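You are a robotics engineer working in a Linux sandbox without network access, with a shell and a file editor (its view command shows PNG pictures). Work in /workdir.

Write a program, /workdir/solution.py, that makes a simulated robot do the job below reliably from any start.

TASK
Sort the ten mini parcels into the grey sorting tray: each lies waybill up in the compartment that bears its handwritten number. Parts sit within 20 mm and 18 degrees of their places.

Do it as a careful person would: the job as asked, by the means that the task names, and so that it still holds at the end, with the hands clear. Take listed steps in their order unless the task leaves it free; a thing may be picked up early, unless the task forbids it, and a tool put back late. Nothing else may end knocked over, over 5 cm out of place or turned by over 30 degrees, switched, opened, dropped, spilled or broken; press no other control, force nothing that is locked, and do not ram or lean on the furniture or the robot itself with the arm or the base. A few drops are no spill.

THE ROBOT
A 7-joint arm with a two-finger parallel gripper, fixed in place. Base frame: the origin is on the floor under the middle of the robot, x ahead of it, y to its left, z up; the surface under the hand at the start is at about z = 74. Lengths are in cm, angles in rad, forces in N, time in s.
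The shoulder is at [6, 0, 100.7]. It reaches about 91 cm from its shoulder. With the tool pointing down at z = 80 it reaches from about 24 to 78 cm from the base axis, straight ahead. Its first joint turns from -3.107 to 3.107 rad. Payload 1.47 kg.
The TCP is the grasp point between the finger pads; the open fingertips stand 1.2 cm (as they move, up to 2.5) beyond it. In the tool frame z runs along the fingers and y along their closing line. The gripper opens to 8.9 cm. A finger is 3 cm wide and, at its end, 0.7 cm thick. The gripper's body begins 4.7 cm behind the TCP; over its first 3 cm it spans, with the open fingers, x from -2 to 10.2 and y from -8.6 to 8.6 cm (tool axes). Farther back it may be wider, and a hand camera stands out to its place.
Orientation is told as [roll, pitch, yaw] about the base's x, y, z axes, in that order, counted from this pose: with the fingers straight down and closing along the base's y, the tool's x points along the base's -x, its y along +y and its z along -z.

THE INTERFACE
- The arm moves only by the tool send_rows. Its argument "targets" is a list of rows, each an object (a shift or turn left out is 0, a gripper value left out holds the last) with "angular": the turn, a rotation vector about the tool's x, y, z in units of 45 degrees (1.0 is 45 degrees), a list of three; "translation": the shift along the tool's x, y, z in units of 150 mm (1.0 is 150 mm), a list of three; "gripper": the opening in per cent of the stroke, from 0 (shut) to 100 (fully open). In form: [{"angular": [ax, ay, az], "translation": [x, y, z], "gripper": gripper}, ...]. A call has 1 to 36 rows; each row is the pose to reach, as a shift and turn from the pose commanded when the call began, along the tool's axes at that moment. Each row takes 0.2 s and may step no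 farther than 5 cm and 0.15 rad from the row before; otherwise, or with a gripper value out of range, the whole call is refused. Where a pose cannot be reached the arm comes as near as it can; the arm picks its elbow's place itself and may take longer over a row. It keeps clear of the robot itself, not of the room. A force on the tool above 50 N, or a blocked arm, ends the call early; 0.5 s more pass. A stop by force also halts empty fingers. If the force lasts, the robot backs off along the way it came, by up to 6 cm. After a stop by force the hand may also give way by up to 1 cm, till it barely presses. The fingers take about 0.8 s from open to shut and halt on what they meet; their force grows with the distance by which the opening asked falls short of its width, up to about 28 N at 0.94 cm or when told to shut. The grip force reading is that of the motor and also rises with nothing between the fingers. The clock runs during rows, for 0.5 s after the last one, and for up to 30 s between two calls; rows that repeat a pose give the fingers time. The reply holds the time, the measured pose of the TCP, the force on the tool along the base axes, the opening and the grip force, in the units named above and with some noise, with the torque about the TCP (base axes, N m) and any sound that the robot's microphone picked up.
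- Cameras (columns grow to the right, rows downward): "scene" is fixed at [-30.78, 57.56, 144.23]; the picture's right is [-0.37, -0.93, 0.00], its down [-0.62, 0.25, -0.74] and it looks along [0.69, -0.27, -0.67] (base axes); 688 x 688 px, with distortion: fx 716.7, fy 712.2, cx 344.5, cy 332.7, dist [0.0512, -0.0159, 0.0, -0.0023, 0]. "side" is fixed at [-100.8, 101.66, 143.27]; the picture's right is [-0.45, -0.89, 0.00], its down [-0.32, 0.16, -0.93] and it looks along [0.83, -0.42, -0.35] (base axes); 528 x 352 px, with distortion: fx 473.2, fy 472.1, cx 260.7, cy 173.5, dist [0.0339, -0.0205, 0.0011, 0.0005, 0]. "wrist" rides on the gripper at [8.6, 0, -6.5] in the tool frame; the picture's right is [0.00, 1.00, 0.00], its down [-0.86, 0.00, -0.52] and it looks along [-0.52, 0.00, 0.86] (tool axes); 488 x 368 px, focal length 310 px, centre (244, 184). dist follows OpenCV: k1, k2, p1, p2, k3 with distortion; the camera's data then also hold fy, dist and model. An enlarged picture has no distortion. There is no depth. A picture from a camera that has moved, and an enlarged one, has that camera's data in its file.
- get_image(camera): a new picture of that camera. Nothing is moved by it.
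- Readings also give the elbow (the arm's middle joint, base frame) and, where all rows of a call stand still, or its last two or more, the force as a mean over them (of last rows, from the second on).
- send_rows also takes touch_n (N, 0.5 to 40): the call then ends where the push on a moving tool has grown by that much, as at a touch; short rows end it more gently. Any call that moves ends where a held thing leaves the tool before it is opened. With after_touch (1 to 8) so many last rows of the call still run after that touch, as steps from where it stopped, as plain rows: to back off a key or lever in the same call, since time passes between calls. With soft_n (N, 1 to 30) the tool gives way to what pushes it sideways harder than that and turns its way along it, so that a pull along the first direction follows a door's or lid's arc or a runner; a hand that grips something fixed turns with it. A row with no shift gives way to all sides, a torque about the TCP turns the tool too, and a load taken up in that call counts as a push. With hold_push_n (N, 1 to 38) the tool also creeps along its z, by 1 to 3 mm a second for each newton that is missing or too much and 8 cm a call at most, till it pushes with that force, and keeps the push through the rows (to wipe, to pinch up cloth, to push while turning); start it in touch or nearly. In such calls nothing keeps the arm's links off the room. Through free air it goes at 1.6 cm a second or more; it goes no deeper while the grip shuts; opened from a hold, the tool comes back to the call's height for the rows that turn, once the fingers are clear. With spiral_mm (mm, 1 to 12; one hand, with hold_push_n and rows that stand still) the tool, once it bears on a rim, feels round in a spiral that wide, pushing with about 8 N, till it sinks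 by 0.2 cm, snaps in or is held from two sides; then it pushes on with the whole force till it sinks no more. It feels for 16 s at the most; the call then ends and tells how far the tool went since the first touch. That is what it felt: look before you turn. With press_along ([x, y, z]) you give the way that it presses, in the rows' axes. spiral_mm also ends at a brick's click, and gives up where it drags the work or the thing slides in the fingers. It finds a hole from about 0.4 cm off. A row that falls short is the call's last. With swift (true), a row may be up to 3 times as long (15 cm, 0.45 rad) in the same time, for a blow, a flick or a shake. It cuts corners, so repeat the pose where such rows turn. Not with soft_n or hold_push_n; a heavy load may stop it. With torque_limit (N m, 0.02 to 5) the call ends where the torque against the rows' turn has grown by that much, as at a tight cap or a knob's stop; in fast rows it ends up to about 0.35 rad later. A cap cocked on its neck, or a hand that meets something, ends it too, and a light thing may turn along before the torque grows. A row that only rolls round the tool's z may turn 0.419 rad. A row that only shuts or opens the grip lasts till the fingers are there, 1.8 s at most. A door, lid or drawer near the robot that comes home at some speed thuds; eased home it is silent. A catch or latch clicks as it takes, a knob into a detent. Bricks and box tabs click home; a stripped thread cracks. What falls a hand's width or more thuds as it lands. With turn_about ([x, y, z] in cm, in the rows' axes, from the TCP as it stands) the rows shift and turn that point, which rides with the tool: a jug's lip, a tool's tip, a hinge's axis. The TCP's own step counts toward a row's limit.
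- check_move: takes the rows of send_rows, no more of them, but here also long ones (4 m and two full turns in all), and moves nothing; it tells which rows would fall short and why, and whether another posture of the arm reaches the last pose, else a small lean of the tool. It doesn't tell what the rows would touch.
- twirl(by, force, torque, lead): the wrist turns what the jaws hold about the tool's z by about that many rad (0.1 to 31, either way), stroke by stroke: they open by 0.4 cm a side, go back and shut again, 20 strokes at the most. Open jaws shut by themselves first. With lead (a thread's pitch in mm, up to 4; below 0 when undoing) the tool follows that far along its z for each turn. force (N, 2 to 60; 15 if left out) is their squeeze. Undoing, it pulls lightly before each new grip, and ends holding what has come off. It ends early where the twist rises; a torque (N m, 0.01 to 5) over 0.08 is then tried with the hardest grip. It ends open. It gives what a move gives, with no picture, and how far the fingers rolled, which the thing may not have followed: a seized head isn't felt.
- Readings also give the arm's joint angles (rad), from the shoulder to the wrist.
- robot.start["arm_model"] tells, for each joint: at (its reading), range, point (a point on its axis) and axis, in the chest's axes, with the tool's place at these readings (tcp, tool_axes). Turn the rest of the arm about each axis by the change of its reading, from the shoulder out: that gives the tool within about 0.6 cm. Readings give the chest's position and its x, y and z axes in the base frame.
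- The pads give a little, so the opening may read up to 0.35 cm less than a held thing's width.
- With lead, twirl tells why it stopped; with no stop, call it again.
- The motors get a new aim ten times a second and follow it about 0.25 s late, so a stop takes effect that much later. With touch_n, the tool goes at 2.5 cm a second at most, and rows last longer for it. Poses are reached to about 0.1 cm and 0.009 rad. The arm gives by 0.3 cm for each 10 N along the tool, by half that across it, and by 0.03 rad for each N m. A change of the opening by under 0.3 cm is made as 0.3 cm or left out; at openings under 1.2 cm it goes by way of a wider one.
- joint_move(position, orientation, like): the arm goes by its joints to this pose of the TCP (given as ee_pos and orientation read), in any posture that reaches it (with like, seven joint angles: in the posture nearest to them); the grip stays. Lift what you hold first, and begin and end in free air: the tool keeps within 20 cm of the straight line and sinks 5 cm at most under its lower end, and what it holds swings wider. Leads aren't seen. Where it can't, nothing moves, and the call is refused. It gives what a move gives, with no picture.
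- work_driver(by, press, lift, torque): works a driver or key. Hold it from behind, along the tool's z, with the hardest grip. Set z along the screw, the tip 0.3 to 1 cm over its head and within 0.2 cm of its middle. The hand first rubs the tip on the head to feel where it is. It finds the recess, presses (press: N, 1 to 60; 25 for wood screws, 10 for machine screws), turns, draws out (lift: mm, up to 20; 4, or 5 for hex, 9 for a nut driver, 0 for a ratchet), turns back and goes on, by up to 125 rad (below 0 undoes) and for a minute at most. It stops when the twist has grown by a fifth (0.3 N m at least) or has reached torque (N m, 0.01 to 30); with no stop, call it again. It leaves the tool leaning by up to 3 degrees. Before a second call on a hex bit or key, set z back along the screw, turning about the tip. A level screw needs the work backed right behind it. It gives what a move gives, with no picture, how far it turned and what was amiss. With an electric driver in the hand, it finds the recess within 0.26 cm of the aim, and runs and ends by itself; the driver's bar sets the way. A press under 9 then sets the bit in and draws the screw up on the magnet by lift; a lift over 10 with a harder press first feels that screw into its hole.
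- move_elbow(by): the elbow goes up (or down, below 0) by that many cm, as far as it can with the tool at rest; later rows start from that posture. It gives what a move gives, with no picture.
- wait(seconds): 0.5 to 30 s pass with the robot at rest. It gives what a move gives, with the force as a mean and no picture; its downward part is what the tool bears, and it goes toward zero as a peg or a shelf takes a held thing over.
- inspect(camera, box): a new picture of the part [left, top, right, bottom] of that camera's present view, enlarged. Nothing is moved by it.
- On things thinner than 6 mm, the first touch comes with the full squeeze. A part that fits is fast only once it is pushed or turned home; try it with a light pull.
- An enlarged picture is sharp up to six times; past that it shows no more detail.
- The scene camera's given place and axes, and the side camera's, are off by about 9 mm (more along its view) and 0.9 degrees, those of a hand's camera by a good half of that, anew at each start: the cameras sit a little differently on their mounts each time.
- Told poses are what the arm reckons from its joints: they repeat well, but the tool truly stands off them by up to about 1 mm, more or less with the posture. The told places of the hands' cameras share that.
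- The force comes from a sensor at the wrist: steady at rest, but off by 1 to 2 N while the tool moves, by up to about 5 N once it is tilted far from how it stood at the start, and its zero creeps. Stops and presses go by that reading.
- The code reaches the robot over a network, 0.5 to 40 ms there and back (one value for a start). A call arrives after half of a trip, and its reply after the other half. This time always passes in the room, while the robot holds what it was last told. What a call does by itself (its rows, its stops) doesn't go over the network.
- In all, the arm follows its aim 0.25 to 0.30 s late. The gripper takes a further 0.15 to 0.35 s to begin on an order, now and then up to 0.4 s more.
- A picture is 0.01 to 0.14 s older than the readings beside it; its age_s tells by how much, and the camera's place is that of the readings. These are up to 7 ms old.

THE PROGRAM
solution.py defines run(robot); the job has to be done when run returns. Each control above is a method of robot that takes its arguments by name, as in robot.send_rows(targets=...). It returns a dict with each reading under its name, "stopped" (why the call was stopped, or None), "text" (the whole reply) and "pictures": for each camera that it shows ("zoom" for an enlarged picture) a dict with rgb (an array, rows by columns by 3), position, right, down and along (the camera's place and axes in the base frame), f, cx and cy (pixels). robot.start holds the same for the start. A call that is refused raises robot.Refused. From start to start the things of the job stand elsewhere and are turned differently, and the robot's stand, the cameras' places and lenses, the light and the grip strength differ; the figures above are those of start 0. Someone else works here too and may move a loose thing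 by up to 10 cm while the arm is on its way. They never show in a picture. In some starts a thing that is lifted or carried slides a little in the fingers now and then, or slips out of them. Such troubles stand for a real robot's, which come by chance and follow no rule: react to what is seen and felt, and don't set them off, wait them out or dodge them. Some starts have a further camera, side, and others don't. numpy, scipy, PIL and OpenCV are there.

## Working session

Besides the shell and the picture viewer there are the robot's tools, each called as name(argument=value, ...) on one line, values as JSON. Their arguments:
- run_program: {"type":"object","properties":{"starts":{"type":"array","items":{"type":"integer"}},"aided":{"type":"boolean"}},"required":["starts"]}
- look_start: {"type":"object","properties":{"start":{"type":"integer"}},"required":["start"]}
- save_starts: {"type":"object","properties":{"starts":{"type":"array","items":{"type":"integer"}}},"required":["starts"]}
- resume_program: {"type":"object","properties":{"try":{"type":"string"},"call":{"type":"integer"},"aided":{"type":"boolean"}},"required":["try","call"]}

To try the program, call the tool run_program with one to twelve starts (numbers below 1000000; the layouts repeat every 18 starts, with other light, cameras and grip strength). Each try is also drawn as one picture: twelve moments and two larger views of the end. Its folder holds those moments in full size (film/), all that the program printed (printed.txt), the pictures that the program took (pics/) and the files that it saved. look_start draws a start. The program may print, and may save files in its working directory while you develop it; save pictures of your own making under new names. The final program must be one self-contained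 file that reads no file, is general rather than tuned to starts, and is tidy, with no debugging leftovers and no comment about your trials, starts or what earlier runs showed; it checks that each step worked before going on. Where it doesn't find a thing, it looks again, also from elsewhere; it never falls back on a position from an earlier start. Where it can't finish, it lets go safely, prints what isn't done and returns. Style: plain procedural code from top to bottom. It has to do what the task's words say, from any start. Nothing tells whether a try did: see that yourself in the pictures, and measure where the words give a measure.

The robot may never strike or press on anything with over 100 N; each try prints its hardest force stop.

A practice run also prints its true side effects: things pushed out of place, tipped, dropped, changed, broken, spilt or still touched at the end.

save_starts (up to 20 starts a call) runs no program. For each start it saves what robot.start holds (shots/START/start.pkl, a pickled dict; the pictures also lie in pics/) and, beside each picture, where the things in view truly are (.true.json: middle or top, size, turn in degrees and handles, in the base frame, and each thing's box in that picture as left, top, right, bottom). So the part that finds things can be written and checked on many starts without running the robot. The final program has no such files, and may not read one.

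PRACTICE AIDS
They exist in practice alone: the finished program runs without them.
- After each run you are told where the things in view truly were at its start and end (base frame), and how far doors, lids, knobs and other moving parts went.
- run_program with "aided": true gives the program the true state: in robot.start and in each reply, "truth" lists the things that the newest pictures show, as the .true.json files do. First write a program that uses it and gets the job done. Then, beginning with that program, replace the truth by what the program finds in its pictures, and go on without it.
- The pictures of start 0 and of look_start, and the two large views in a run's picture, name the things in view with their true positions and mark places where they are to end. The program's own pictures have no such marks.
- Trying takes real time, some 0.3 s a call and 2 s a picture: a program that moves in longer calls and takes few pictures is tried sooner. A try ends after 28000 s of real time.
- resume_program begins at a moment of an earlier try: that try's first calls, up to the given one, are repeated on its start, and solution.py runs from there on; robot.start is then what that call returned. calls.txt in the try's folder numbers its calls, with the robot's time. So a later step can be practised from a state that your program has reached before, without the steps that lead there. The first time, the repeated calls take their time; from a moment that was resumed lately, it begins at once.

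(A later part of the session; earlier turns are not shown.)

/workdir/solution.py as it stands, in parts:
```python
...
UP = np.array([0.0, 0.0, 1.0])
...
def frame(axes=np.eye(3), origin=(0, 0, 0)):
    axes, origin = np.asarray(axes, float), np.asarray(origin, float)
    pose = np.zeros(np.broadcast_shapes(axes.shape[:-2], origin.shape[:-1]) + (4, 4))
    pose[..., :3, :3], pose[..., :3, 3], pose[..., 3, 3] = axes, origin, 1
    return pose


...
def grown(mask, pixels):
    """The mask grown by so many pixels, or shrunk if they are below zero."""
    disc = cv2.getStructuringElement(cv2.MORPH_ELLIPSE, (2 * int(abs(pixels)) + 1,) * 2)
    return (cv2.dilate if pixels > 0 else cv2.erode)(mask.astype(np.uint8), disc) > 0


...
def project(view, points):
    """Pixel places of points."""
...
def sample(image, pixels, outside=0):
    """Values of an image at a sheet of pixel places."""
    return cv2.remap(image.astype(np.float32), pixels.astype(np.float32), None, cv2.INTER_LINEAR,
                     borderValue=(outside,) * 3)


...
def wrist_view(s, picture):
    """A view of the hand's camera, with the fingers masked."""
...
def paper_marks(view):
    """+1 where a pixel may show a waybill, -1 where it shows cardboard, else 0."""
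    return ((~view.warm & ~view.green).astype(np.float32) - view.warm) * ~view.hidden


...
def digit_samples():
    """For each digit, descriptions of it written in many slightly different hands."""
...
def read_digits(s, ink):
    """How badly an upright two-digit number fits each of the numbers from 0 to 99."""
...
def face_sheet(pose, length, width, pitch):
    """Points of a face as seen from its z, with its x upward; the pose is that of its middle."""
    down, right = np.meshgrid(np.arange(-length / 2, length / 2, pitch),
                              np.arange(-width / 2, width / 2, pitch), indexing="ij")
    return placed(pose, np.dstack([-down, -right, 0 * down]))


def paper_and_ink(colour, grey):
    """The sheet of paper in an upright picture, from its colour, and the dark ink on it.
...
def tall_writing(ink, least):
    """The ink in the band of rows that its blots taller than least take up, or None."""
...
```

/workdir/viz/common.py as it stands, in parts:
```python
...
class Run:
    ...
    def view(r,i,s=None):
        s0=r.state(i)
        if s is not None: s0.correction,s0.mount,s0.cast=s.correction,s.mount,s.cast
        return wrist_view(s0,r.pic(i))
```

```bash
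cd /workdir && cat viz/zooms.py; echo ------; cat viz/wb.py; echo -----; cat viz/ends.py; ls runs/030_start67 runs/030_start67/pics | head -150
```

```text
# rebuild (state, parcel, zoom picture) for each close-up of runs without debug state
exec(open('/workdir/viz/common.py').read())
DIG=digit_samples()
def pic(f): return dict(json.load(open(f[:-3]+'json')),rgb=cv2.imread(f)[...,::-1].copy())
st=pickle.load(open(glob.glob('/workdir/shots/0/start.pkl')[0],'rb'))
os.makedirs('/workdir/viz/zs',exist_ok=True)
for d in sorted(sum([glob.glob('/workdir/runs/'+a) for a in sys.argv[1:]],[])):
    name=os.path.basename(d)
    if os.path.exists(f'/workdir/viz/zs/{name}.pkl'): continue
    fs=sorted([f for f in glob.glob(d+'/pics/*.png') if not os.path.basename(f).startswith('000')],key=lambda f:int(os.path.basename(f).split('_')[0]))
    s=Record(arm=read_arm(st),tray=None,parcels=[],correction=np.eye(4),floor=74.,gap=8.9,doubt=2.5,digits=DIG)
    note(s,st); s.mount=np.linalg.inv(s.tool)@camera_pose(st['pictures']['wrist'])
    P=[pic(f) for f in fs[:16]]
    s.cast=np.median([c for c in map(colour_cast,P[3:14]) if c is not None],0)
    refit_table(s,[wrist_view(s,p) for p in P[:3]])
    s.tray=find_tray(s,[wrist_view(s,p) for p in P[3:14]])
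    views=[wrist_view(s,p) for p in P[3:]]
    calibrate(s,views,[(v,tray_marks(s,v),whole) for v in views],(),1.8)
    calibrate(s,views,label_sights(s,views),tray_walls(s),0.6)
    s.numbers=read_labels(s,views); refit_table(s,views); s.doubt=0
    out=[]; line=[]
    for k,f in enumerate(fs):
        if 'zoom' not in f: continue
        z=wrist_view(s,pic(f)); vs=[wrist_view(s,pic(g)) for g in fs[k-3:k] if 'zoom' not in g]
        ray=z.pose[:3,:3]@np.r_[(np.array(z.rgb.shape[1::-1])/2-z.centre)/z.f,1]
        spot=z.pose[:3,3]+ray*(s.floor+2.2-z.pose[2,3])/ray[2]
        marks=[parcel_marks(s,v) for v in vs]
        if box_distance(s.tray,spot)<1.5: continue
        p=make_parcel(refit_parcel(s,search_resting(s,vs,marks,spot),vs,marks,0.4,0.8).box)
        turn_z_to_waybill(p,vs)
        out.append((make_box(p.pose,p.size),f))
        read_waybill(s,p,z); ok=p.misfit is not None
        line.append(f"{s.numbers[p.misfit.argmin()]}:{np.sort(p.misfit)[0]:.2f}/{np.sort(p.misfit)[1]:.2f}" if ok else 'FAIL')
    s.digits=None
    pickle.dump((s,out,fs[3:16]),open(f'/workdir/viz/zs/{name}.pkl','wb'))
    print(name,s.numbers,*line,flush=True)
------
exec(open('/workdir/viz/common.py').read())
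DIG=digit_samples()
def pic(f): return dict(json.load(open(f[:-3]+'json')),rgb=cv2.imread(f)[...,::-1].copy())
ims=[]; res={}
for f in sorted(glob.glob('/workdir/viz/zs/*.pkl')):
    s,out,fs=pickle.load(open(f,'rb')); s.digits=DIG; s.numbers=[16,21,27,35,52,58,63,70,76,85]
    for p,z in out:
        v=wrist_view(s,pic(z)); p.misfit=None
        read_waybill(s,p,v)
        if p.misfit is None:
            print(f[-15:],z[-12:],p.size); ims.append(cv2.resize(draw(v,[p]),(400,300)))
        else: res.setdefault(s.numbers[p.misfit.argmin()],[]).append(np.sort(p.misfit)[:2])
for n,r in sorted(res.items()): r=np.array(r); print(n,len(r),'worst',r[:,0].max().round(3),'least margin',np.diff(r).min().round(3))
if ims: sheet(ims,3)
-----
import numpy as np,sys
order=[58,85,27,70,52,16,21,63,35,76]; Z=[76.4,76.2,76.7,76.5,76.1,76.3,76.6,76.8,76.4,76.1]
lab=[16,21,27,35,52,58,63,70,76,85]
for l in open(sys.argv[1]):
    p=[list(map(float,x.split())) for x in l.split('|')]
    st,x,y,a=p[0]; c,s=np.cos(np.radians(a)),np.sin(np.radians(a)); R=np.array([[c,-s],[s,c]])
    d=[];an=[];dz=[]
    for n,z,q in zip(order,Z,p[1:]):
        k=lab.index(n); m=np.array([(k%5-2)*7.2,(0.5-k//5)*11.9])
        d.append(np.linalg.norm((np.array(q[:2])-[x,y])@R-m)); an.append(abs((q[3]-a+90)%180-90)); dz.append(abs(q[2]-z))
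    print(int(st),'max offset %.1f mm, angle %.0f deg, height %.1f mm'%(10*max(d),max(an),10*max(dz)))
runs/030_start67:
calls.txt
film
film.png
pics
printed.txt
solution.py

runs/030_start67/pics:
000_scene.json
000_scene.png
000_side.json
000_side.png
000_wrist.json
000_wrist.png
006_wrist.json
006_wrist.png
012_wrist.json
012_wrist.png
018_wrist.json
018_wrist.png
021_wrist.json
021_wrist.png
025_wrist.json
025_wrist.png
028_wrist.json
028_wrist.png
032_wrist.json
032_wrist.png
035_wrist.json
035_wrist.png
038_wrist.json
038_wrist.png
042_wrist.json
042_wrist.png
045_wrist.json
045_wrist.png
049_wrist.json
049_wrist.png
052_wrist.json
052_wrist.png
055_wrist.json
055_wrist.png
059_wrist.json
059_wrist.png
063_wrist.json
063_wrist.png
066_wrist.json
066_wrist.png
068_wrist.json
068_wrist.png
070_wrist.json
070_wrist.png
073_wrist.json
073_wrist.png
075_wrist.json
075_wrist.png
077_wrist.json
077_wrist.png
078_zoom.json
078_zoom.png
081_wrist.json
081_wrist.png
083_wrist.json
083_wrist.png
085_wrist.json
085_wrist.png
086_zoom.json
086_zoom.png
093_wrist.json
093_wrist.png
096_wrist.json
096_wrist.png
104_wrist.json
104_wrist.png
111_wrist.json
111_wrist.png
115_wrist.json
115_wrist.png
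117_wrist.json
117_wrist.png
119_wrist.json
119_wrist.png
120_zoom.json
120_zoom.png
124_wrist.json
124_wrist.png
128_wrist.json
128_wrist.png
135_wrist.json
135_wrist.png
142_wrist.json
142_wrist.png
145_wrist.json
145_wrist.png
148_wrist.json
148_wrist.png
150_wrist.json
150_wrist.png
151_zoom.json
151_zoom.png
157_wrist.json
157_wrist.png
160_wrist.json
160_wrist.png
167_wrist.json
167_wrist.png
174_wrist.json
174_wrist.png
177_wrist.json
177_wrist.png
180_wrist.json
180_wrist.png
182_wrist.json
182_wrist.png
183_zoom.json
183_zoom.png
188_wrist.json
188_wrist.png
192_wrist.json
192_wrist.png
198_wrist.json
198_wrist.png
205_wrist.json
205_wrist.png
208_wrist.json
208_wrist.png
210_wrist.json
210_wrist.png
212_wrist.json
212_wrist.png
213_zoom.json
213_zoom.png
217_wrist.json
217_wrist.png
220_wrist.json
220_wrist.png
227_wrist.json
227_wrist.png
233_wrist.json
233_wrist.png
236_wrist.json
236_wrist.png
241_wrist.json
241_wrist.png
243_wrist.json
243_wrist.png
246_wrist.json
246_wrist.png
250_wrist.json
```

```bash
cd /workdir && python3 - <<'E'
import cv2,glob,numpy as np,os
fs=sorted(glob.glob('runs/030_start67/pics/*zoom.png'))
ims=[]
for f in fs:
    im=cv2.resize(cv2.imread(f),(400,300)); cv2.putText(im,os.path.basename(f),(5,20),0,0.6,(0,0,255),2); ims.append(im)
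while len(ims)%4: ims.append(np.zeros_like(ims[0]))
cv2.imwrite('viz/z67.png',np.vstack([np.hstack(ims[i:i+4]) for i in range(0,len(ims),4)]))
ims=[]
for d in sorted(glob.glob('runs/029_*')):
    im=cv2.imread(d+'/film.png')[600:1000,695:1225].copy(); cv2.putText(im,os.path.basename(d),(5,390),0,0.6,(0,0,255),2); ims.append(im)
cv2.imwrite('viz/e029.png',np.vstack([np.hstack(ims[i:i+3]) for i in range(0,len(ims),3)]))
ims=[]
for d in sorted(glob.glob('runs/030_*')):
    im=cv2.imread(d+'/film.png')[600:1000,695:1225].copy(); cv2.putText(im,os.path.basename(d),(5,390),0,0.6,(0,0,255),2); ims.append(im)
cv2.imwrite('viz/e030.png',np.vstack([np.hstack(ims[i:i+3]) for i in range(0,len(ims),3)]))
E
```

```text
(no output)
```

View /workdir/viz/z67.png

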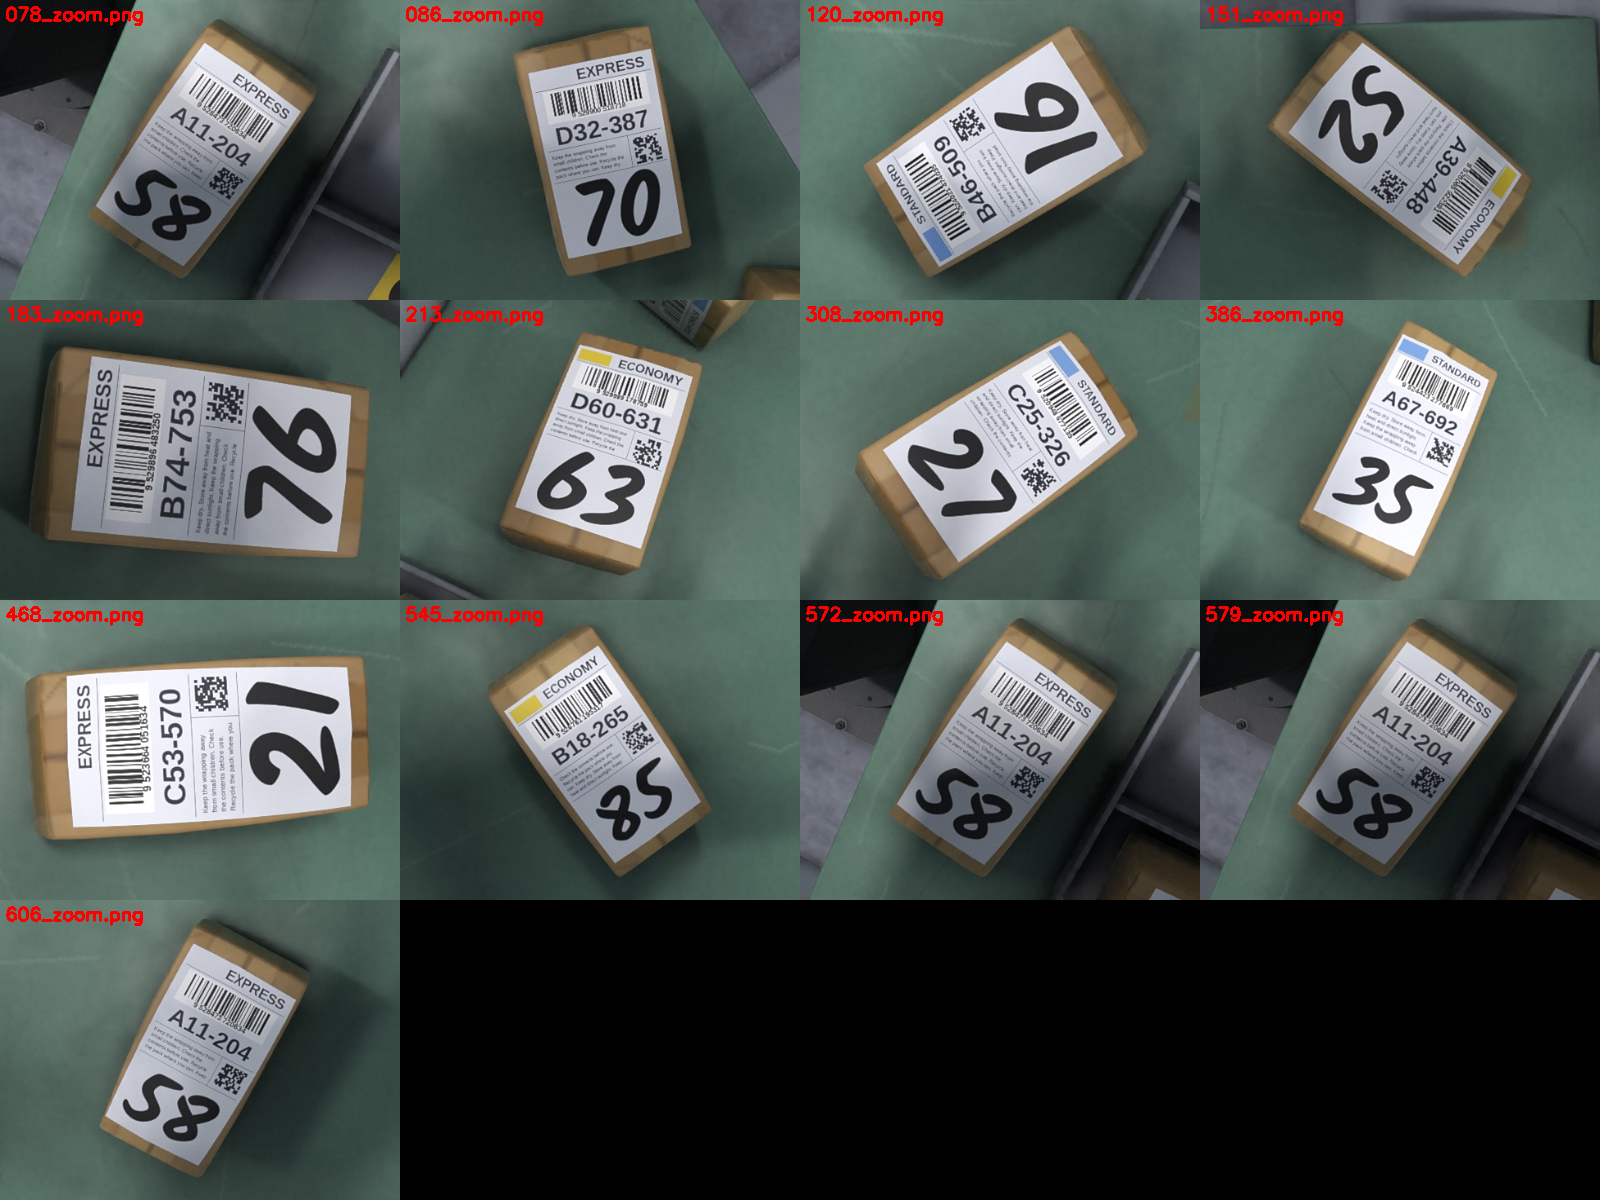

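```bash
cd /workdir && python3 viz/zooms.py 030_start67; cat dev/p5_read.py
```

```text
030_start67 [85, 76, 70, 63, 58, 52, 35, 27, 21, 16] FAIL 70:0.06/0.15 16:0.07/0.32 52:0.12/0.22 76:0.06/0.18 63:0.10/0.27 27:0.07/0.17 35:0.14/0.21 21:0.10/0.33 85:0.11/0.20 FAIL FAIL 58:0.12/0.24
# ---------------------------------------------------------------- reading numbers

LEGIBLE_PRINT, LEGIBLE_HAND = 0.15, 0.23  # the worst misfits at which writing counts as a number

# Ways to write each digit: strokes parted by "/", through points xy on a 10 x 10 grid, y down.
DIGIT_STROKES = {
    0: ["40 12 05 17 49 87 94 82 50 40"],
    1: ["50 59", "22 50/50 59", "12 50/50 59/09 99"],
    2: ["02 20 60 82 65 09/09 99", "12 40 82 56 09/09 99"],
    3: ["11 40 71 73 44/44 85 87 59 08", "01 40 82 44/44 96 79 39 07", "10 80/80 44/44 85 87 59 08"],
    4: ["70 06/06 96/70 79", "30 06/06 96/72 79"],
    5: ["90 20/20 14/14 53 85 87 59 08", "80 10/10 04/04 43 86 69 39 07"],
    6: ["70 32 06 18 49 87 75 44 06", "81 50 12 05 18 49 88 85 53 05"],
    7: ["00 90/90 39", "00 90/90 54 39", "00 90/90 39/35 85"],
    8: ["44 12 20 70 82 54 06 29 79 96 44", "81 50 11 23 75 87 49 17 35 73 81"],
    9: ["29 67 93 81 50 12 24 55 93", "18 49 87 94 81 50 11 14 46 94", "81 40 02 34 82/80 69"],
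}


def describe(ink):
    """The directions of a digit's borders, zone by zone, freed of its slant and size."""
    y, x = np.nonzero(ink)
    slant = np.clip(np.mean((x - x.mean()) * (y - y.mean())) / (y.var() + 1e-6), -0.6, 0.6)
    upright = x - slant * y
    high = np.ptp(y) + 1
    wide = max(np.ptp(upright) + 1, 0.5 * high)
    left = (upright.min() + upright.max() - wide) / 2
    rows, columns = np.mgrid[-6:46, -6:46] / 39
    down = y.min() + rows * high
    image = sample(ink, np.dstack([left + columns * wide + slant * down, down]))
    dy, dx = np.gradient(ndimage.gaussian_filter(image, 1.3))
    angle, strength = np.arctan2(dy, dx), np.hypot(dx, dy)
    layers = [strength * np.maximum(1 - np.abs(wrapped(angle - k * np.pi / 4)) / (np.pi / 4), 0)
              for k in range(8)]
    return unit(np.sqrt(ndimage.gaussian_filter(layers, (0, 3.5, 3.5))[:, 6::8, 6::8]).ravel())


def digit_samples():
    """For each digit, descriptions of it written in many slightly different hands."""
    rng, samples = np.random.default_rng(0), [[] for _ in range(10)]
    for digit, forms in DIGIT_STROKES.items():
        for form, _ in itertools.product(forms, range(30)):
            ink, pen = np.zeros((110, 110), np.uint8), int(rng.integers(6, 12))
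            shaken = np.stack(np.mgrid[:10, :10], -1) + ndimage.gaussian_filter(
                rng.normal(0, 2.0, (10, 10, 2)), (1.5, 1.5, 0))
            for stroke in form.split("/"):
                knots = np.array([shaken[int(x), int(y)] for x, y in stroke.split()])
                run = np.r_[0, np.cumsum(np.linalg.norm(np.diff(knots, axis=0), axis=1) ** 0.5)]
                line = interpolate.CubicSpline(run, knots)(np.linspace(0, run[-1], 50))
                cv2.polylines(ink, [(line * [4.4, 7.2] + [34, 22]).astype(np.int32)], False, 1, pen)
            samples[digit].append(describe(ink))
    return [np.array(rows) for rows in samples]


def read_digits(s, ink):
    """How badly an upright two-digit number fits each of the numbers from 0 to 99."""
    y, x = np.nonzero(ink)
    blots, count = ndimage.label(ink)
    cuts = []
    for slant in np.linspace(-0.5, 0.3, 9):
        across = x - slant * y
        for share in np.linspace(0.22, 0.7, 25):
            offset = across - across.min() - share * np.ptp(across)
            cuts.append(((np.abs(offset) < 1).sum() + 3 * abs(share - 0.48), offset > 0))
    misfit, tried = np.full(100, 2.0), []
    for _, right in sorted(cuts, key=lambda cut: cut[0])[:40]:
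        sides = ndimage.mean(right, blots[y, x], np.arange(1, count + 1))[blots[y, x] - 1]
        right = np.where(np.abs(sides - 0.5) > 0.38, sides > 0.5, right)
        is_new = all((right != earlier).mean() > 0.04 for earlier in tried)
        if is_new and len(tried) < 4 and 0.15 < right.mean() < 0.85:
            tried.append(right)
            costs = []
            for side in (~right, right):
                digit = np.zeros(ink.shape, bool)
                digit[y[side], x[side]] = True
                description = describe(digit)
                costs.append([1 - (rows @ description).max() for rows in s.digits])
            misfit = np.minimum(misfit, np.add.outer(*costs).ravel())
    return misfit


def face_sheet(pose, length, width, pitch):
    """Points of a face as seen from its z, with its x upward; the pose is that of its middle."""
    down, right = np.meshgrid(np.arange(-length / 2, length / 2, pitch),
                              np.arange(-width / 2, width / 2, pitch), indexing="ij")
    return placed(pose, np.dstack([-down, -right, 0 * down]))


def paper_and_ink(colour, grey):
    """The sheet of paper in an upright picture, from its colour, and the dark ink on it.

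    The ink may part the colour into several patches."""
    patches, _ = ndimage.label(grown(colour, -2))
    areas = np.bincount(patches[patches > 0], minlength=1)
    paper = grown(areas[patches] > 0.1 * areas.max(), 2).astype(np.uint8)
    if paper.any():
        cv2.fillConvexPoly(paper, cv2.convexHull(cv2.findNonZero(paper)), 1)
    bright = ndimage.gaussian_filter(ndimage.grey_closing(grey * paper, 25), 3)
    return paper > 0, grown(paper, -2) & (grey < 0.58 * bright)


def tall_writing(ink, least):
    """The ink in the band of rows that its blots taller than least take up, or None."""
    blots, _ = ndimage.label(ink)
    spans = [rows for rows, _ in ndimage.find_objects(blots)]
    tall = [rows for rows in spans if rows.stop - rows.start > least]
    if not tall:
        return None
    top, bottom = min(rows.start for rows in tall), max(rows.stop for rows in tall)
    areas = np.bincount(blots.ravel())[1:]
    within = [top - 3 < (rows.start + rows.stop) / 2 < bottom + 3 and area > least ** 2 / 25
              for rows, area in zip(spans, areas)]
    return np.r_[False, within][blots]


def compartments(s):
    """The poses of the middles of the compartments' floors, with x along their length."""
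    places = [[(column - (COLUMNS - 1) / 2) * COMPARTMENT[0], ((ROWS - 1) / 2 - row) * COMPARTMENT[1],
               TRAY_SHEET - TRAY_SIZE[2] / 2] for row in range(ROWS) for column in range(COLUMNS)]
    return s.tray.pose @ frame(turn(np.pi / 2 * UP), places)


def read_label(s, floor, view):
    """The misfits of a compartment's label, either way up; None unless all of it is seen."""
    pitch = 0.05
    pixels = project(view, face_sheet(floor, 8, 6.6, pitch))
    if sample(view.hidden, pixels, 1).max() > 0:
        return None
    yellow, grey = (np.pad(sample(image, pixels), 8) for image in (view.yellow, view.rgb[..., 1]))
    paper, ink = paper_and_ink(grown(grown(yellow > 0.5, 6), -6), grey)
    ink = tall_writing(ink, 1.75 / pitch)
    if ink is None or paper.sum() * pitch ** 2 < 0.92 * LABEL_SIZE[0] * LABEL_SIZE[1]:
        return None
    return [read_digits(s, ink), read_digits(s, ink[::-1, ::-1])]


def read_labels(s, views):
    """The number in each compartment, or None if one can't be read clearly."""
    misfits = []
    for floor in compartments(s):
        ranked = sorted(views, key=lambda view: abs(unit(local(floor, view.pose[:3, 3]))[1]))
        readings = filter(None, (read_label(s, floor, view) for view in ranked))
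        readings = list(itertools.islice(readings, 3))
        if not readings:
            return None
        misfits.append(np.median(readings, 0))
    misfits = np.array(misfits)
    upright = misfits[:, np.argmin(misfits.min(2).sum(0))]
    places, numbers = optimize.linear_sum_assignment(upright)
    return numbers.tolist() if upright[places, numbers].max() < LEGIBLE_PRINT else None


def read_waybill(s, parcel, view):
    """If it can be read, note where a parcel's waybill sits and how well it fits each compartment."""
    pitch, top = 0.025, parcel.pose @ frame(origin=parcel.size[2] / 2 * UP)
    sheet = face_sheet(top, parcel.size[0], parcel.size[1] + 0.2, pitch)
    pixels = project(view, sheet)
    grey = sample(view.rgb[..., 1], pixels)
    colour = (sample(paper_marks(view), pixels) > 0) & (grey > 0.6 * np.percentile(grey, 85))
    paper, ink = paper_and_ink(grown(grown(colour, 2), -2), grey)
    ink, half = grown(grown(ink, -2), 2), len(ink) // 2
    halves = [tall_writing(way[half:], 1.35 / pitch) for way in (ink, ink[::-1, ::-1])]
    misfits = [read_digits(s, way)[s.numbers] for way in halves if way is not None]
    if paper.mean() < 0.45 or not misfits or np.min(misfits) > LEGIBLE_HAND:
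        return
    parcel.misfit = min(misfits, key=np.min)
    middle, sides, angle = cv2.minAreaRect(local(top, sheet[paper])[:, :2].astype(np.float32))
    parcel.paper = make_box(frame(turn(np.radians(angle) * UP), [*middle, parcel.size[2] / 2]),
                            [*sides, 0.01])


def assign_numbers(s):
    """Give each parcel that has been read its compartment, no two the same. One that is left with
    a number that doesn't suit it has to be read anew."""
    read = [parcel for parcel in s.parcels if parcel.misfit is not None]
    if read:
        for k, place in zip(*optimize.linear_sum_assignment([parcel.misfit for parcel in read])):
            read[k].place = place
            if read[k].misfit[place] > LEGIBLE_HAND:
                read[k].misfit = read[k].place = None
```

View /workdir/viz/e029.png

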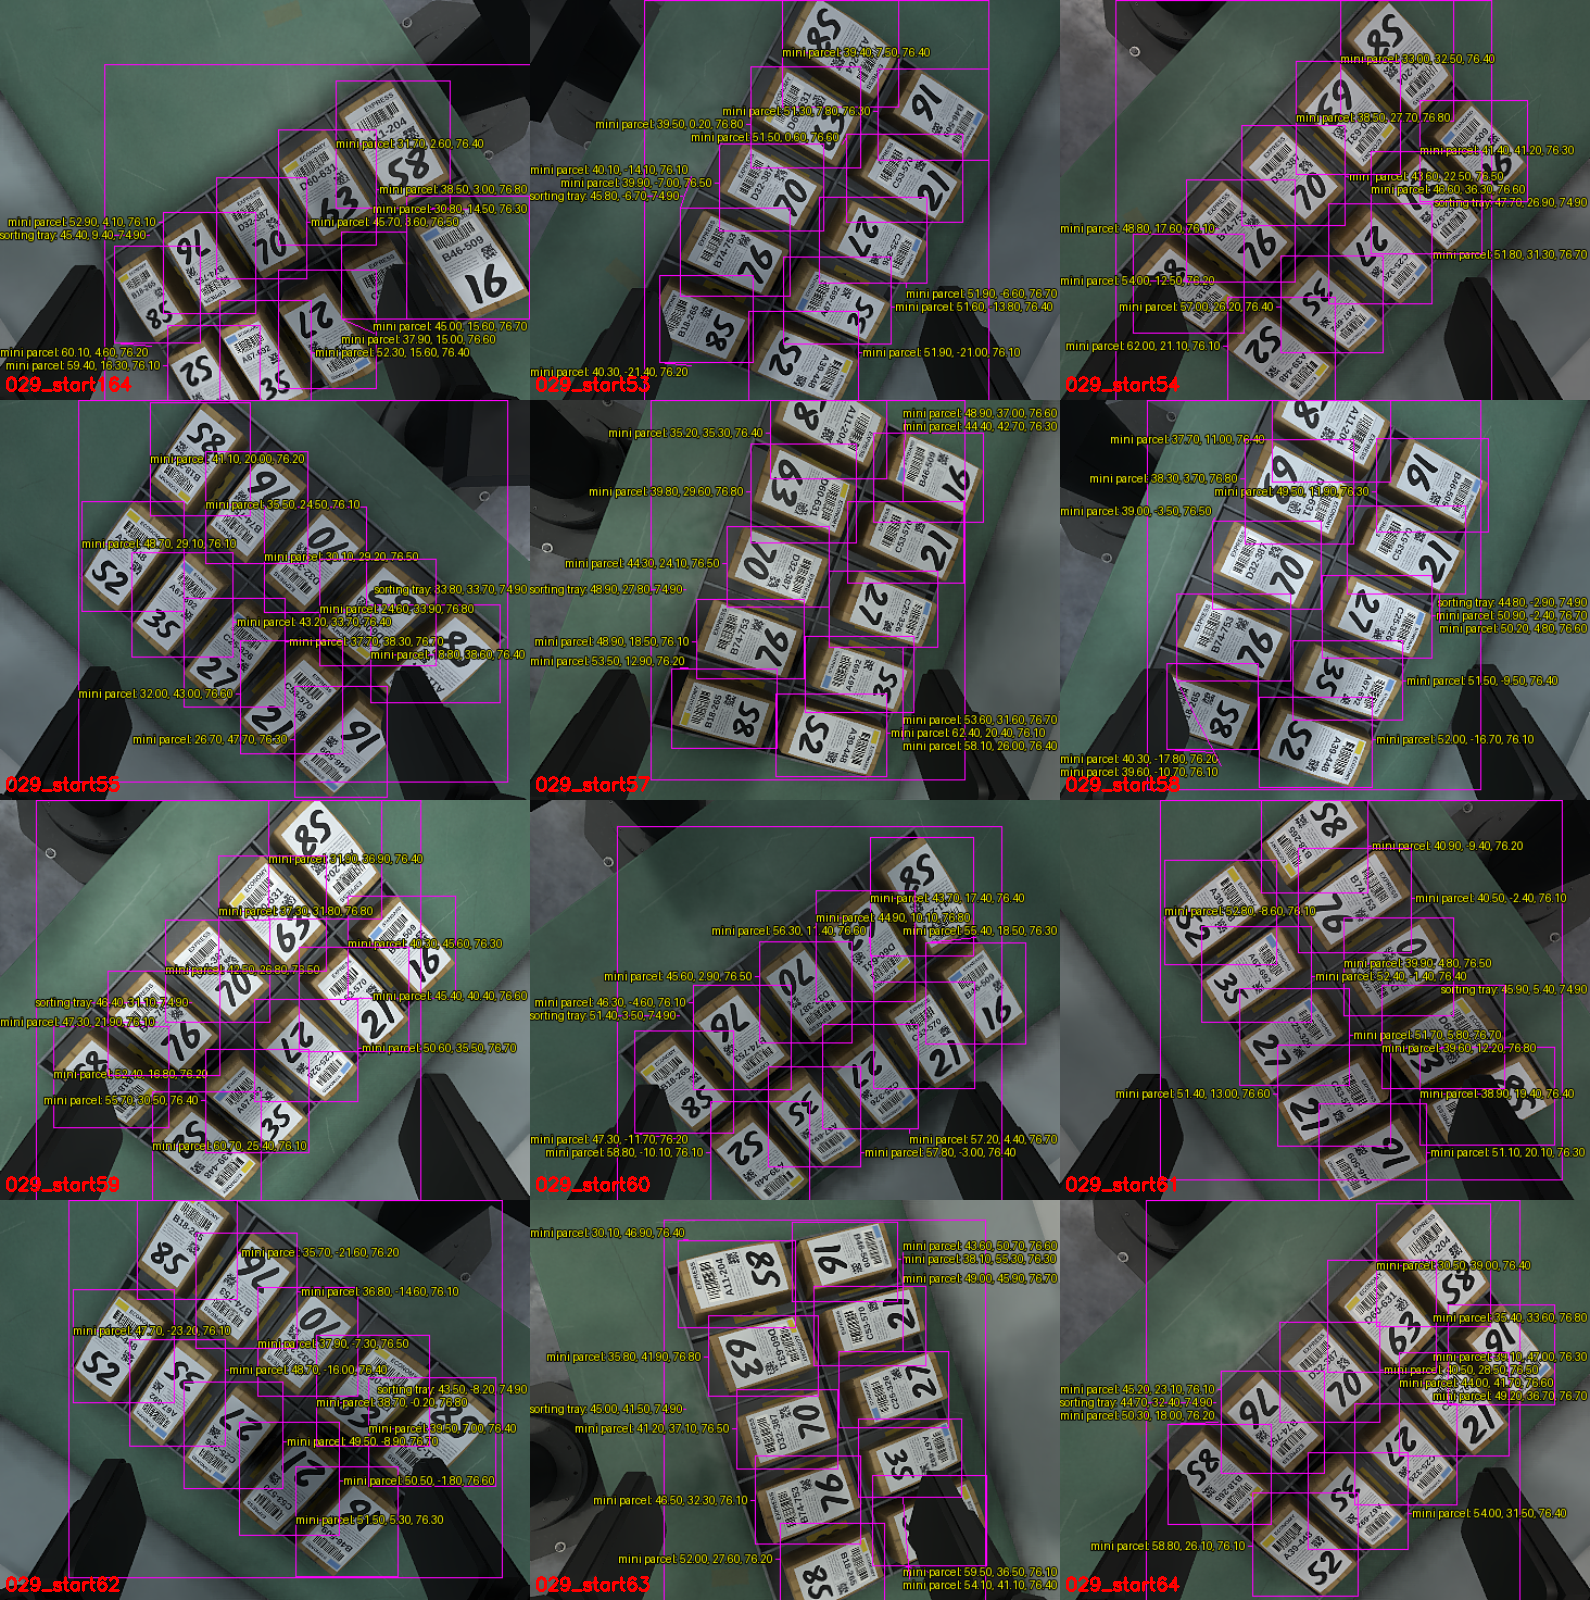

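View /workdir/viz/e030.png

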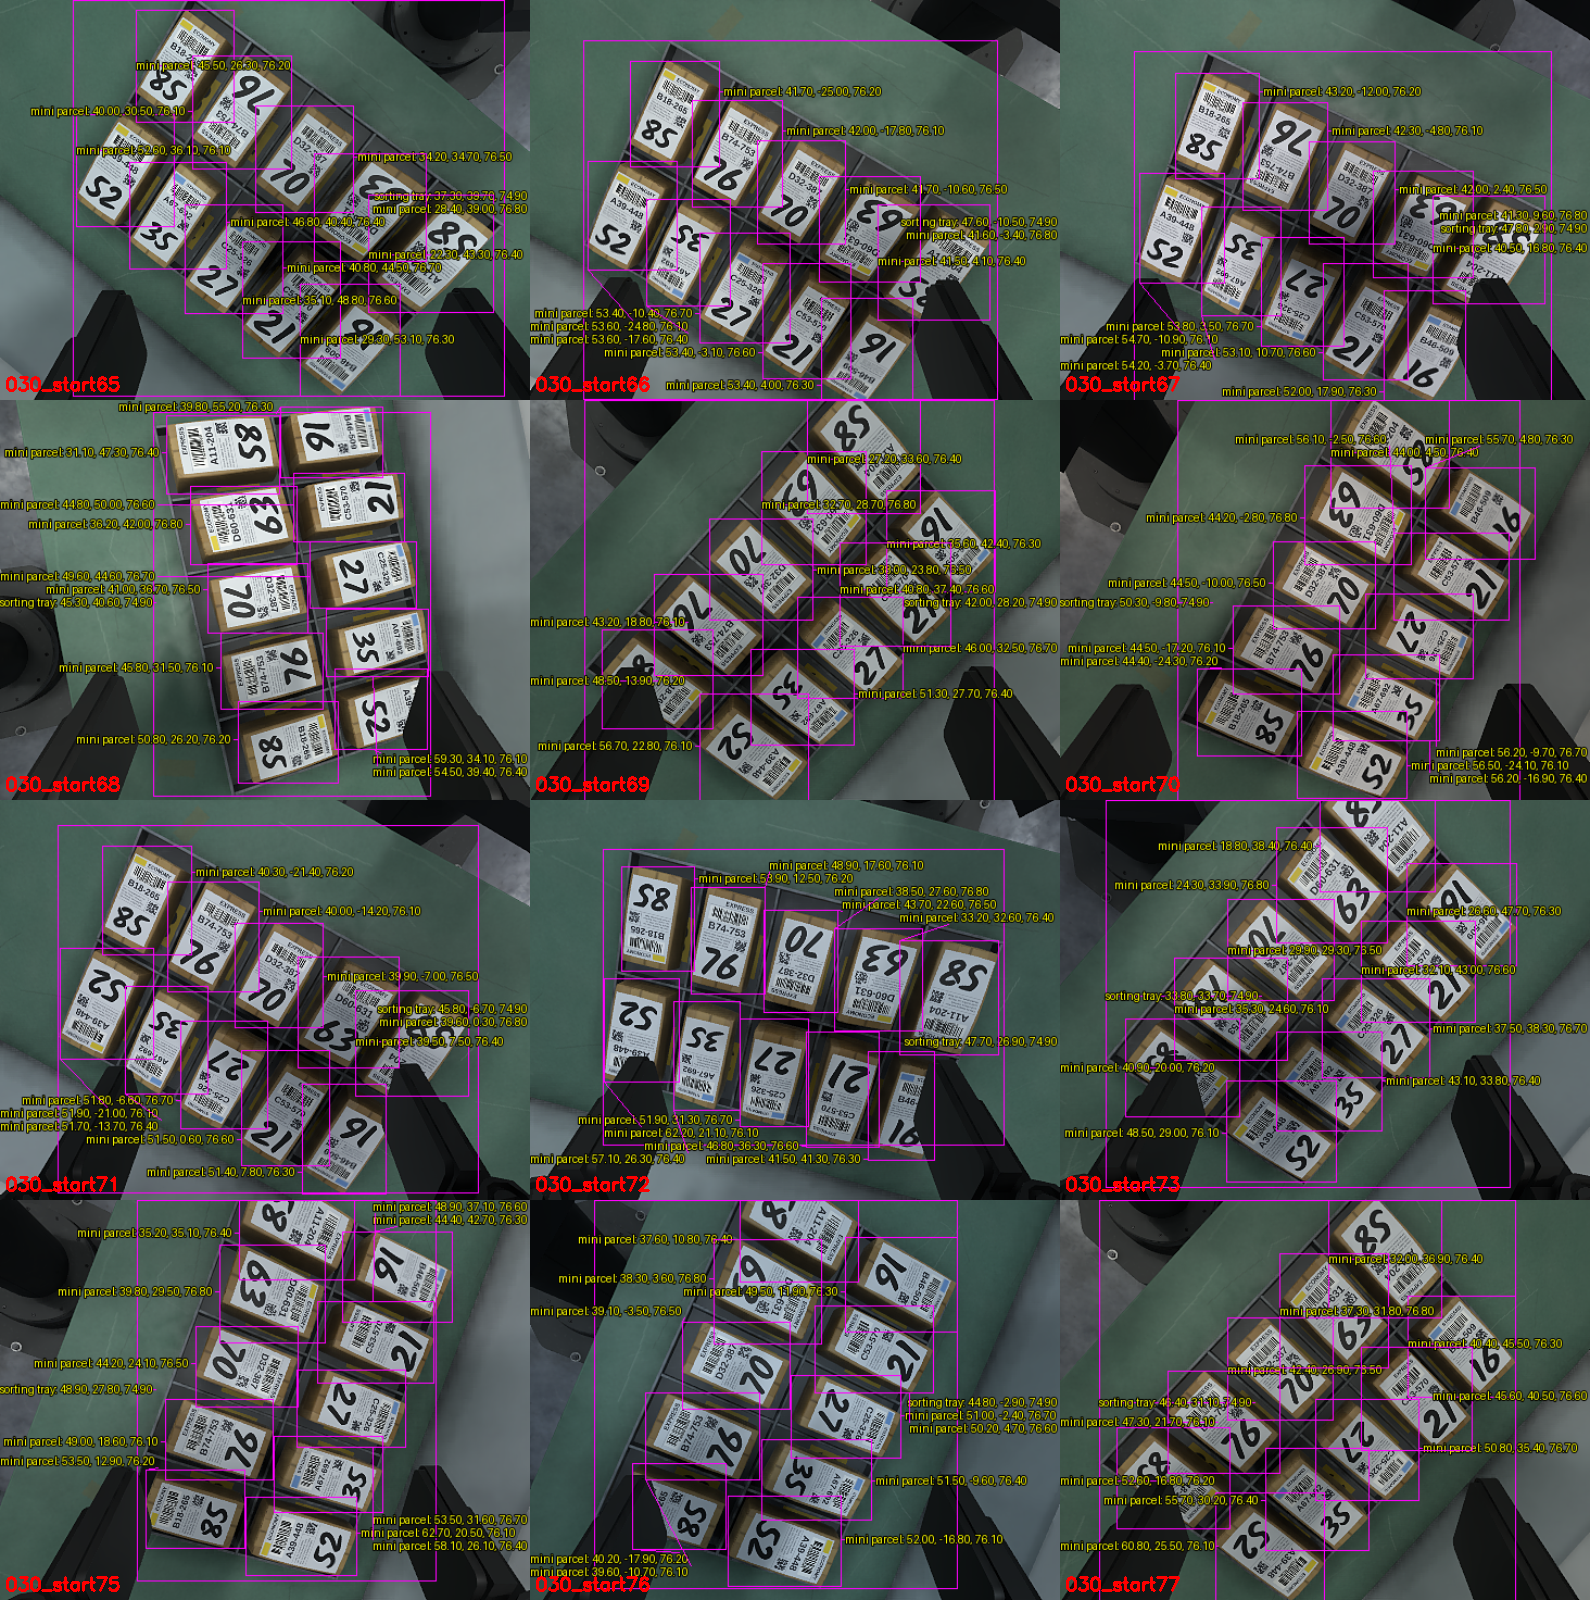

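```bash
cd /workdir && cat viz/common.py; cat > viz/wb2.py <<'E'
exec(open('/workdir/viz/common.py').read())
DIG=digit_samples()
def pic(f): return dict(json.load(open(f[:-3]+'json')),rgb=cv2.imread(f)[...,::-1].copy())
s,out,fs=pickle.load(open('/workdir/viz/zs/030_start67.pkl','rb')); s.digits=DIG
rows=[]
for k in (0,10,11,12):
    parcel,z=out[k]; view=wrist_view(s,pic(z))
    pitch, top = 0.025, parcel.pose @ frame(origin=parcel.size[2] / 2 * UP)
    sh = face_sheet(top, parcel.size[0], parcel.size[1] + 0.2, pitch)
    pixels = project(view, sh)
    grey = sample(view.rgb[..., 1], pixels)
    pm=sample(paper_marks(view), pixels) > 0
    colour = pm & (grey > 0.6 * np.percentile(grey, 85))
    paper, ink = paper_and_ink(grown(grown(colour, 2), -2), grey)
    ink, half = grown(grown(ink, -2), 2), len(ink) // 2
    halves = [tall_writing(way[half:], 1.35 / pitch) for way in (ink, ink[::-1, ::-1])]
    misfits = [read_digits(s, way)[s.numbers] for way in halves if way is not None]
    print(parcel.size,paper.mean(),np.round(misfits,2))
    im=np.hstack([grey/grey.max()*255,pm*255,colour*255,paper*255,ink*255]).astype(np.uint8)
    rows.append(cv2.resize(im,(1100,340)))
cv2.imwrite('/workdir/viz/a.png',np.vstack(rows))
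E
python3 viz/wb2.py; grep -n "def paper_marks" -A14 solution.py
```

```text
import pickle, sys, time, json, os
exec(open('/workdir/dev/final.py').read())
np.set_printoptions(precision=2,suppress=True,linewidth=170)
def draw(view,boxes,marks=None):
    im=view.rgb[...,::-1].copy()
    if marks is not None:
        im[marks==0]=im[marks==0]//2+np.array([90,0,0],'u1'); e=(marks>0)&~grown(marks>0,-1); im[e]=(0,255,255)
    for b in boxes:
        if local(view.pose,corners(b))[:,2].min()<1: continue
        p=project(view,corners(b))
        for i in range(8):
            for k in (1,2,4):
                if not i&k: cv2.line(im,tuple((p[i]*8).astype(int)),tuple((p[i|k]*8).astype(int)),(0,0,255),1,cv2.LINE_AA,3)
    return im
def sheet(ims,cols=3,name='/workdir/viz/a.png'):
    ims=list(ims)
    while len(ims)%cols: ims.append(np.zeros_like(ims[0]))
    cv2.imwrite(name,np.vstack([np.hstack(ims[i:i+cols]) for i in range(0,len(ims),cols)]))
def load6(n):
    tp,ts,st,out=pickle.load(open(f'/workdir/runs/006_start{n}/data.pkl','rb'))
    s=Record(arm=read_arm(st),tray=None,parcels=[],correction=np.eye(4),floor=74.,gap=8.9,doubt=0,setbacks=[],chance=np.random.default_rng(0),impatient=False)
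    note(s,st); s.mount=np.linalg.inv(s.tool)@camera_pose(st['pictures']['wrist'])
    p=st['pictures']['scene']; s.table=find_table(s,[make_view(p,colour_cast(p))]); s.cast=np.median([colour_cast(o[3]) for o in out],0)
    return s,[wrist_view(s,o[3]) for o in out]

import glob
class Run:
    def __init__(r,d):
        r.d=glob.glob(f'/workdir/runs/{d}*')[0]; r.P=pickle.load(open(r.d+'/pics.pkl','rb'))
        fs=[f for f in glob.glob(r.d+'/pics/*.png') if ('wrist' in f or 'zoom' in f) and not os.path.basename(f).startswith('000')]
        r.files=sorted(fs,key=lambda f:int(os.path.basename(f).split('_')[0]))
        if len(r.files)!=len(r.P): print('count mismatch',len(r.files),len(r.P))
    def idx(r,lo,hi=None): return [i for i,(p,m) in enumerate(r.P) if lo<=m['call']<=(hi or lo)]
    def state(r,i):
        import copy
        s=Record(**copy.deepcopy(r.P[i][1]['state'])); s.chance=np.random.default_rng(0); s.doubt=getattr(s,"doubt",0); s.setbacks=getattr(s,"setbacks",[]); return s
    def pic(r,i): return dict(r.P[i][0],rgb=cv2.imread(r.files[i])[...,::-1].copy())
    def view(r,i,s=None):
        s0=r.state(i)
        if s is not None: s0.correction,s0.mount,s0.cast=s.correction,s.mount,s.cast
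        return wrist_view(s0,r.pic(i))
[10.07  5.34  3.93] 0.5650750005588715 [[0.51 0.8  0.77 0.48 0.44 0.4  0.44 0.54 0.59 0.62]]
[10.13  5.37  3.87] 0.562228014756235 [[0.52 0.82 0.79 0.49 0.45 0.41 0.46 0.53 0.58 0.63]]
[10.13  5.41  3.79] 0.5584783798576902 [[0.51 0.81 0.78 0.49 0.46 0.41 0.45 0.54 0.59 0.62]]
[10.16  5.52  3.8 ] 0.6909756123729923 [[0.34 0.51 0.58 0.25 0.12 0.24 0.35 0.49 0.53 0.44]]
490:def paper_marks(view):
491-    """+1 where a pixel may show a waybill, -1 where it shows cardboard, else 0."""
492-    return ((~view.warm & ~view.green).astype(np.float32) - view.warm) * ~view.hidden
493-
494-
495-# ---------------------------------------------------------------- finding boxes in pictures
496-
497-def ray_hits(poses, sizes, eyes, rays):
498-    """How far along each ray each box is met (boxes by rays); infinite where it is missed."""
499-    near, far = -np.inf, np.inf
500-    for axis in range(3):
501-        way = poses[:, :3, axis].astype(np.float32)
502-        start = (way * poses[:, :3, 3]).sum(1, keepdims=True).astype(np.float32) - way @ eyes.T
503-        speed = 1 / (way @ rays.T + 1e-9)
504-        middle, half = start * speed, np.abs(speed) * (sizes[:, axis, None] / 2).astype(np.float32)
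```

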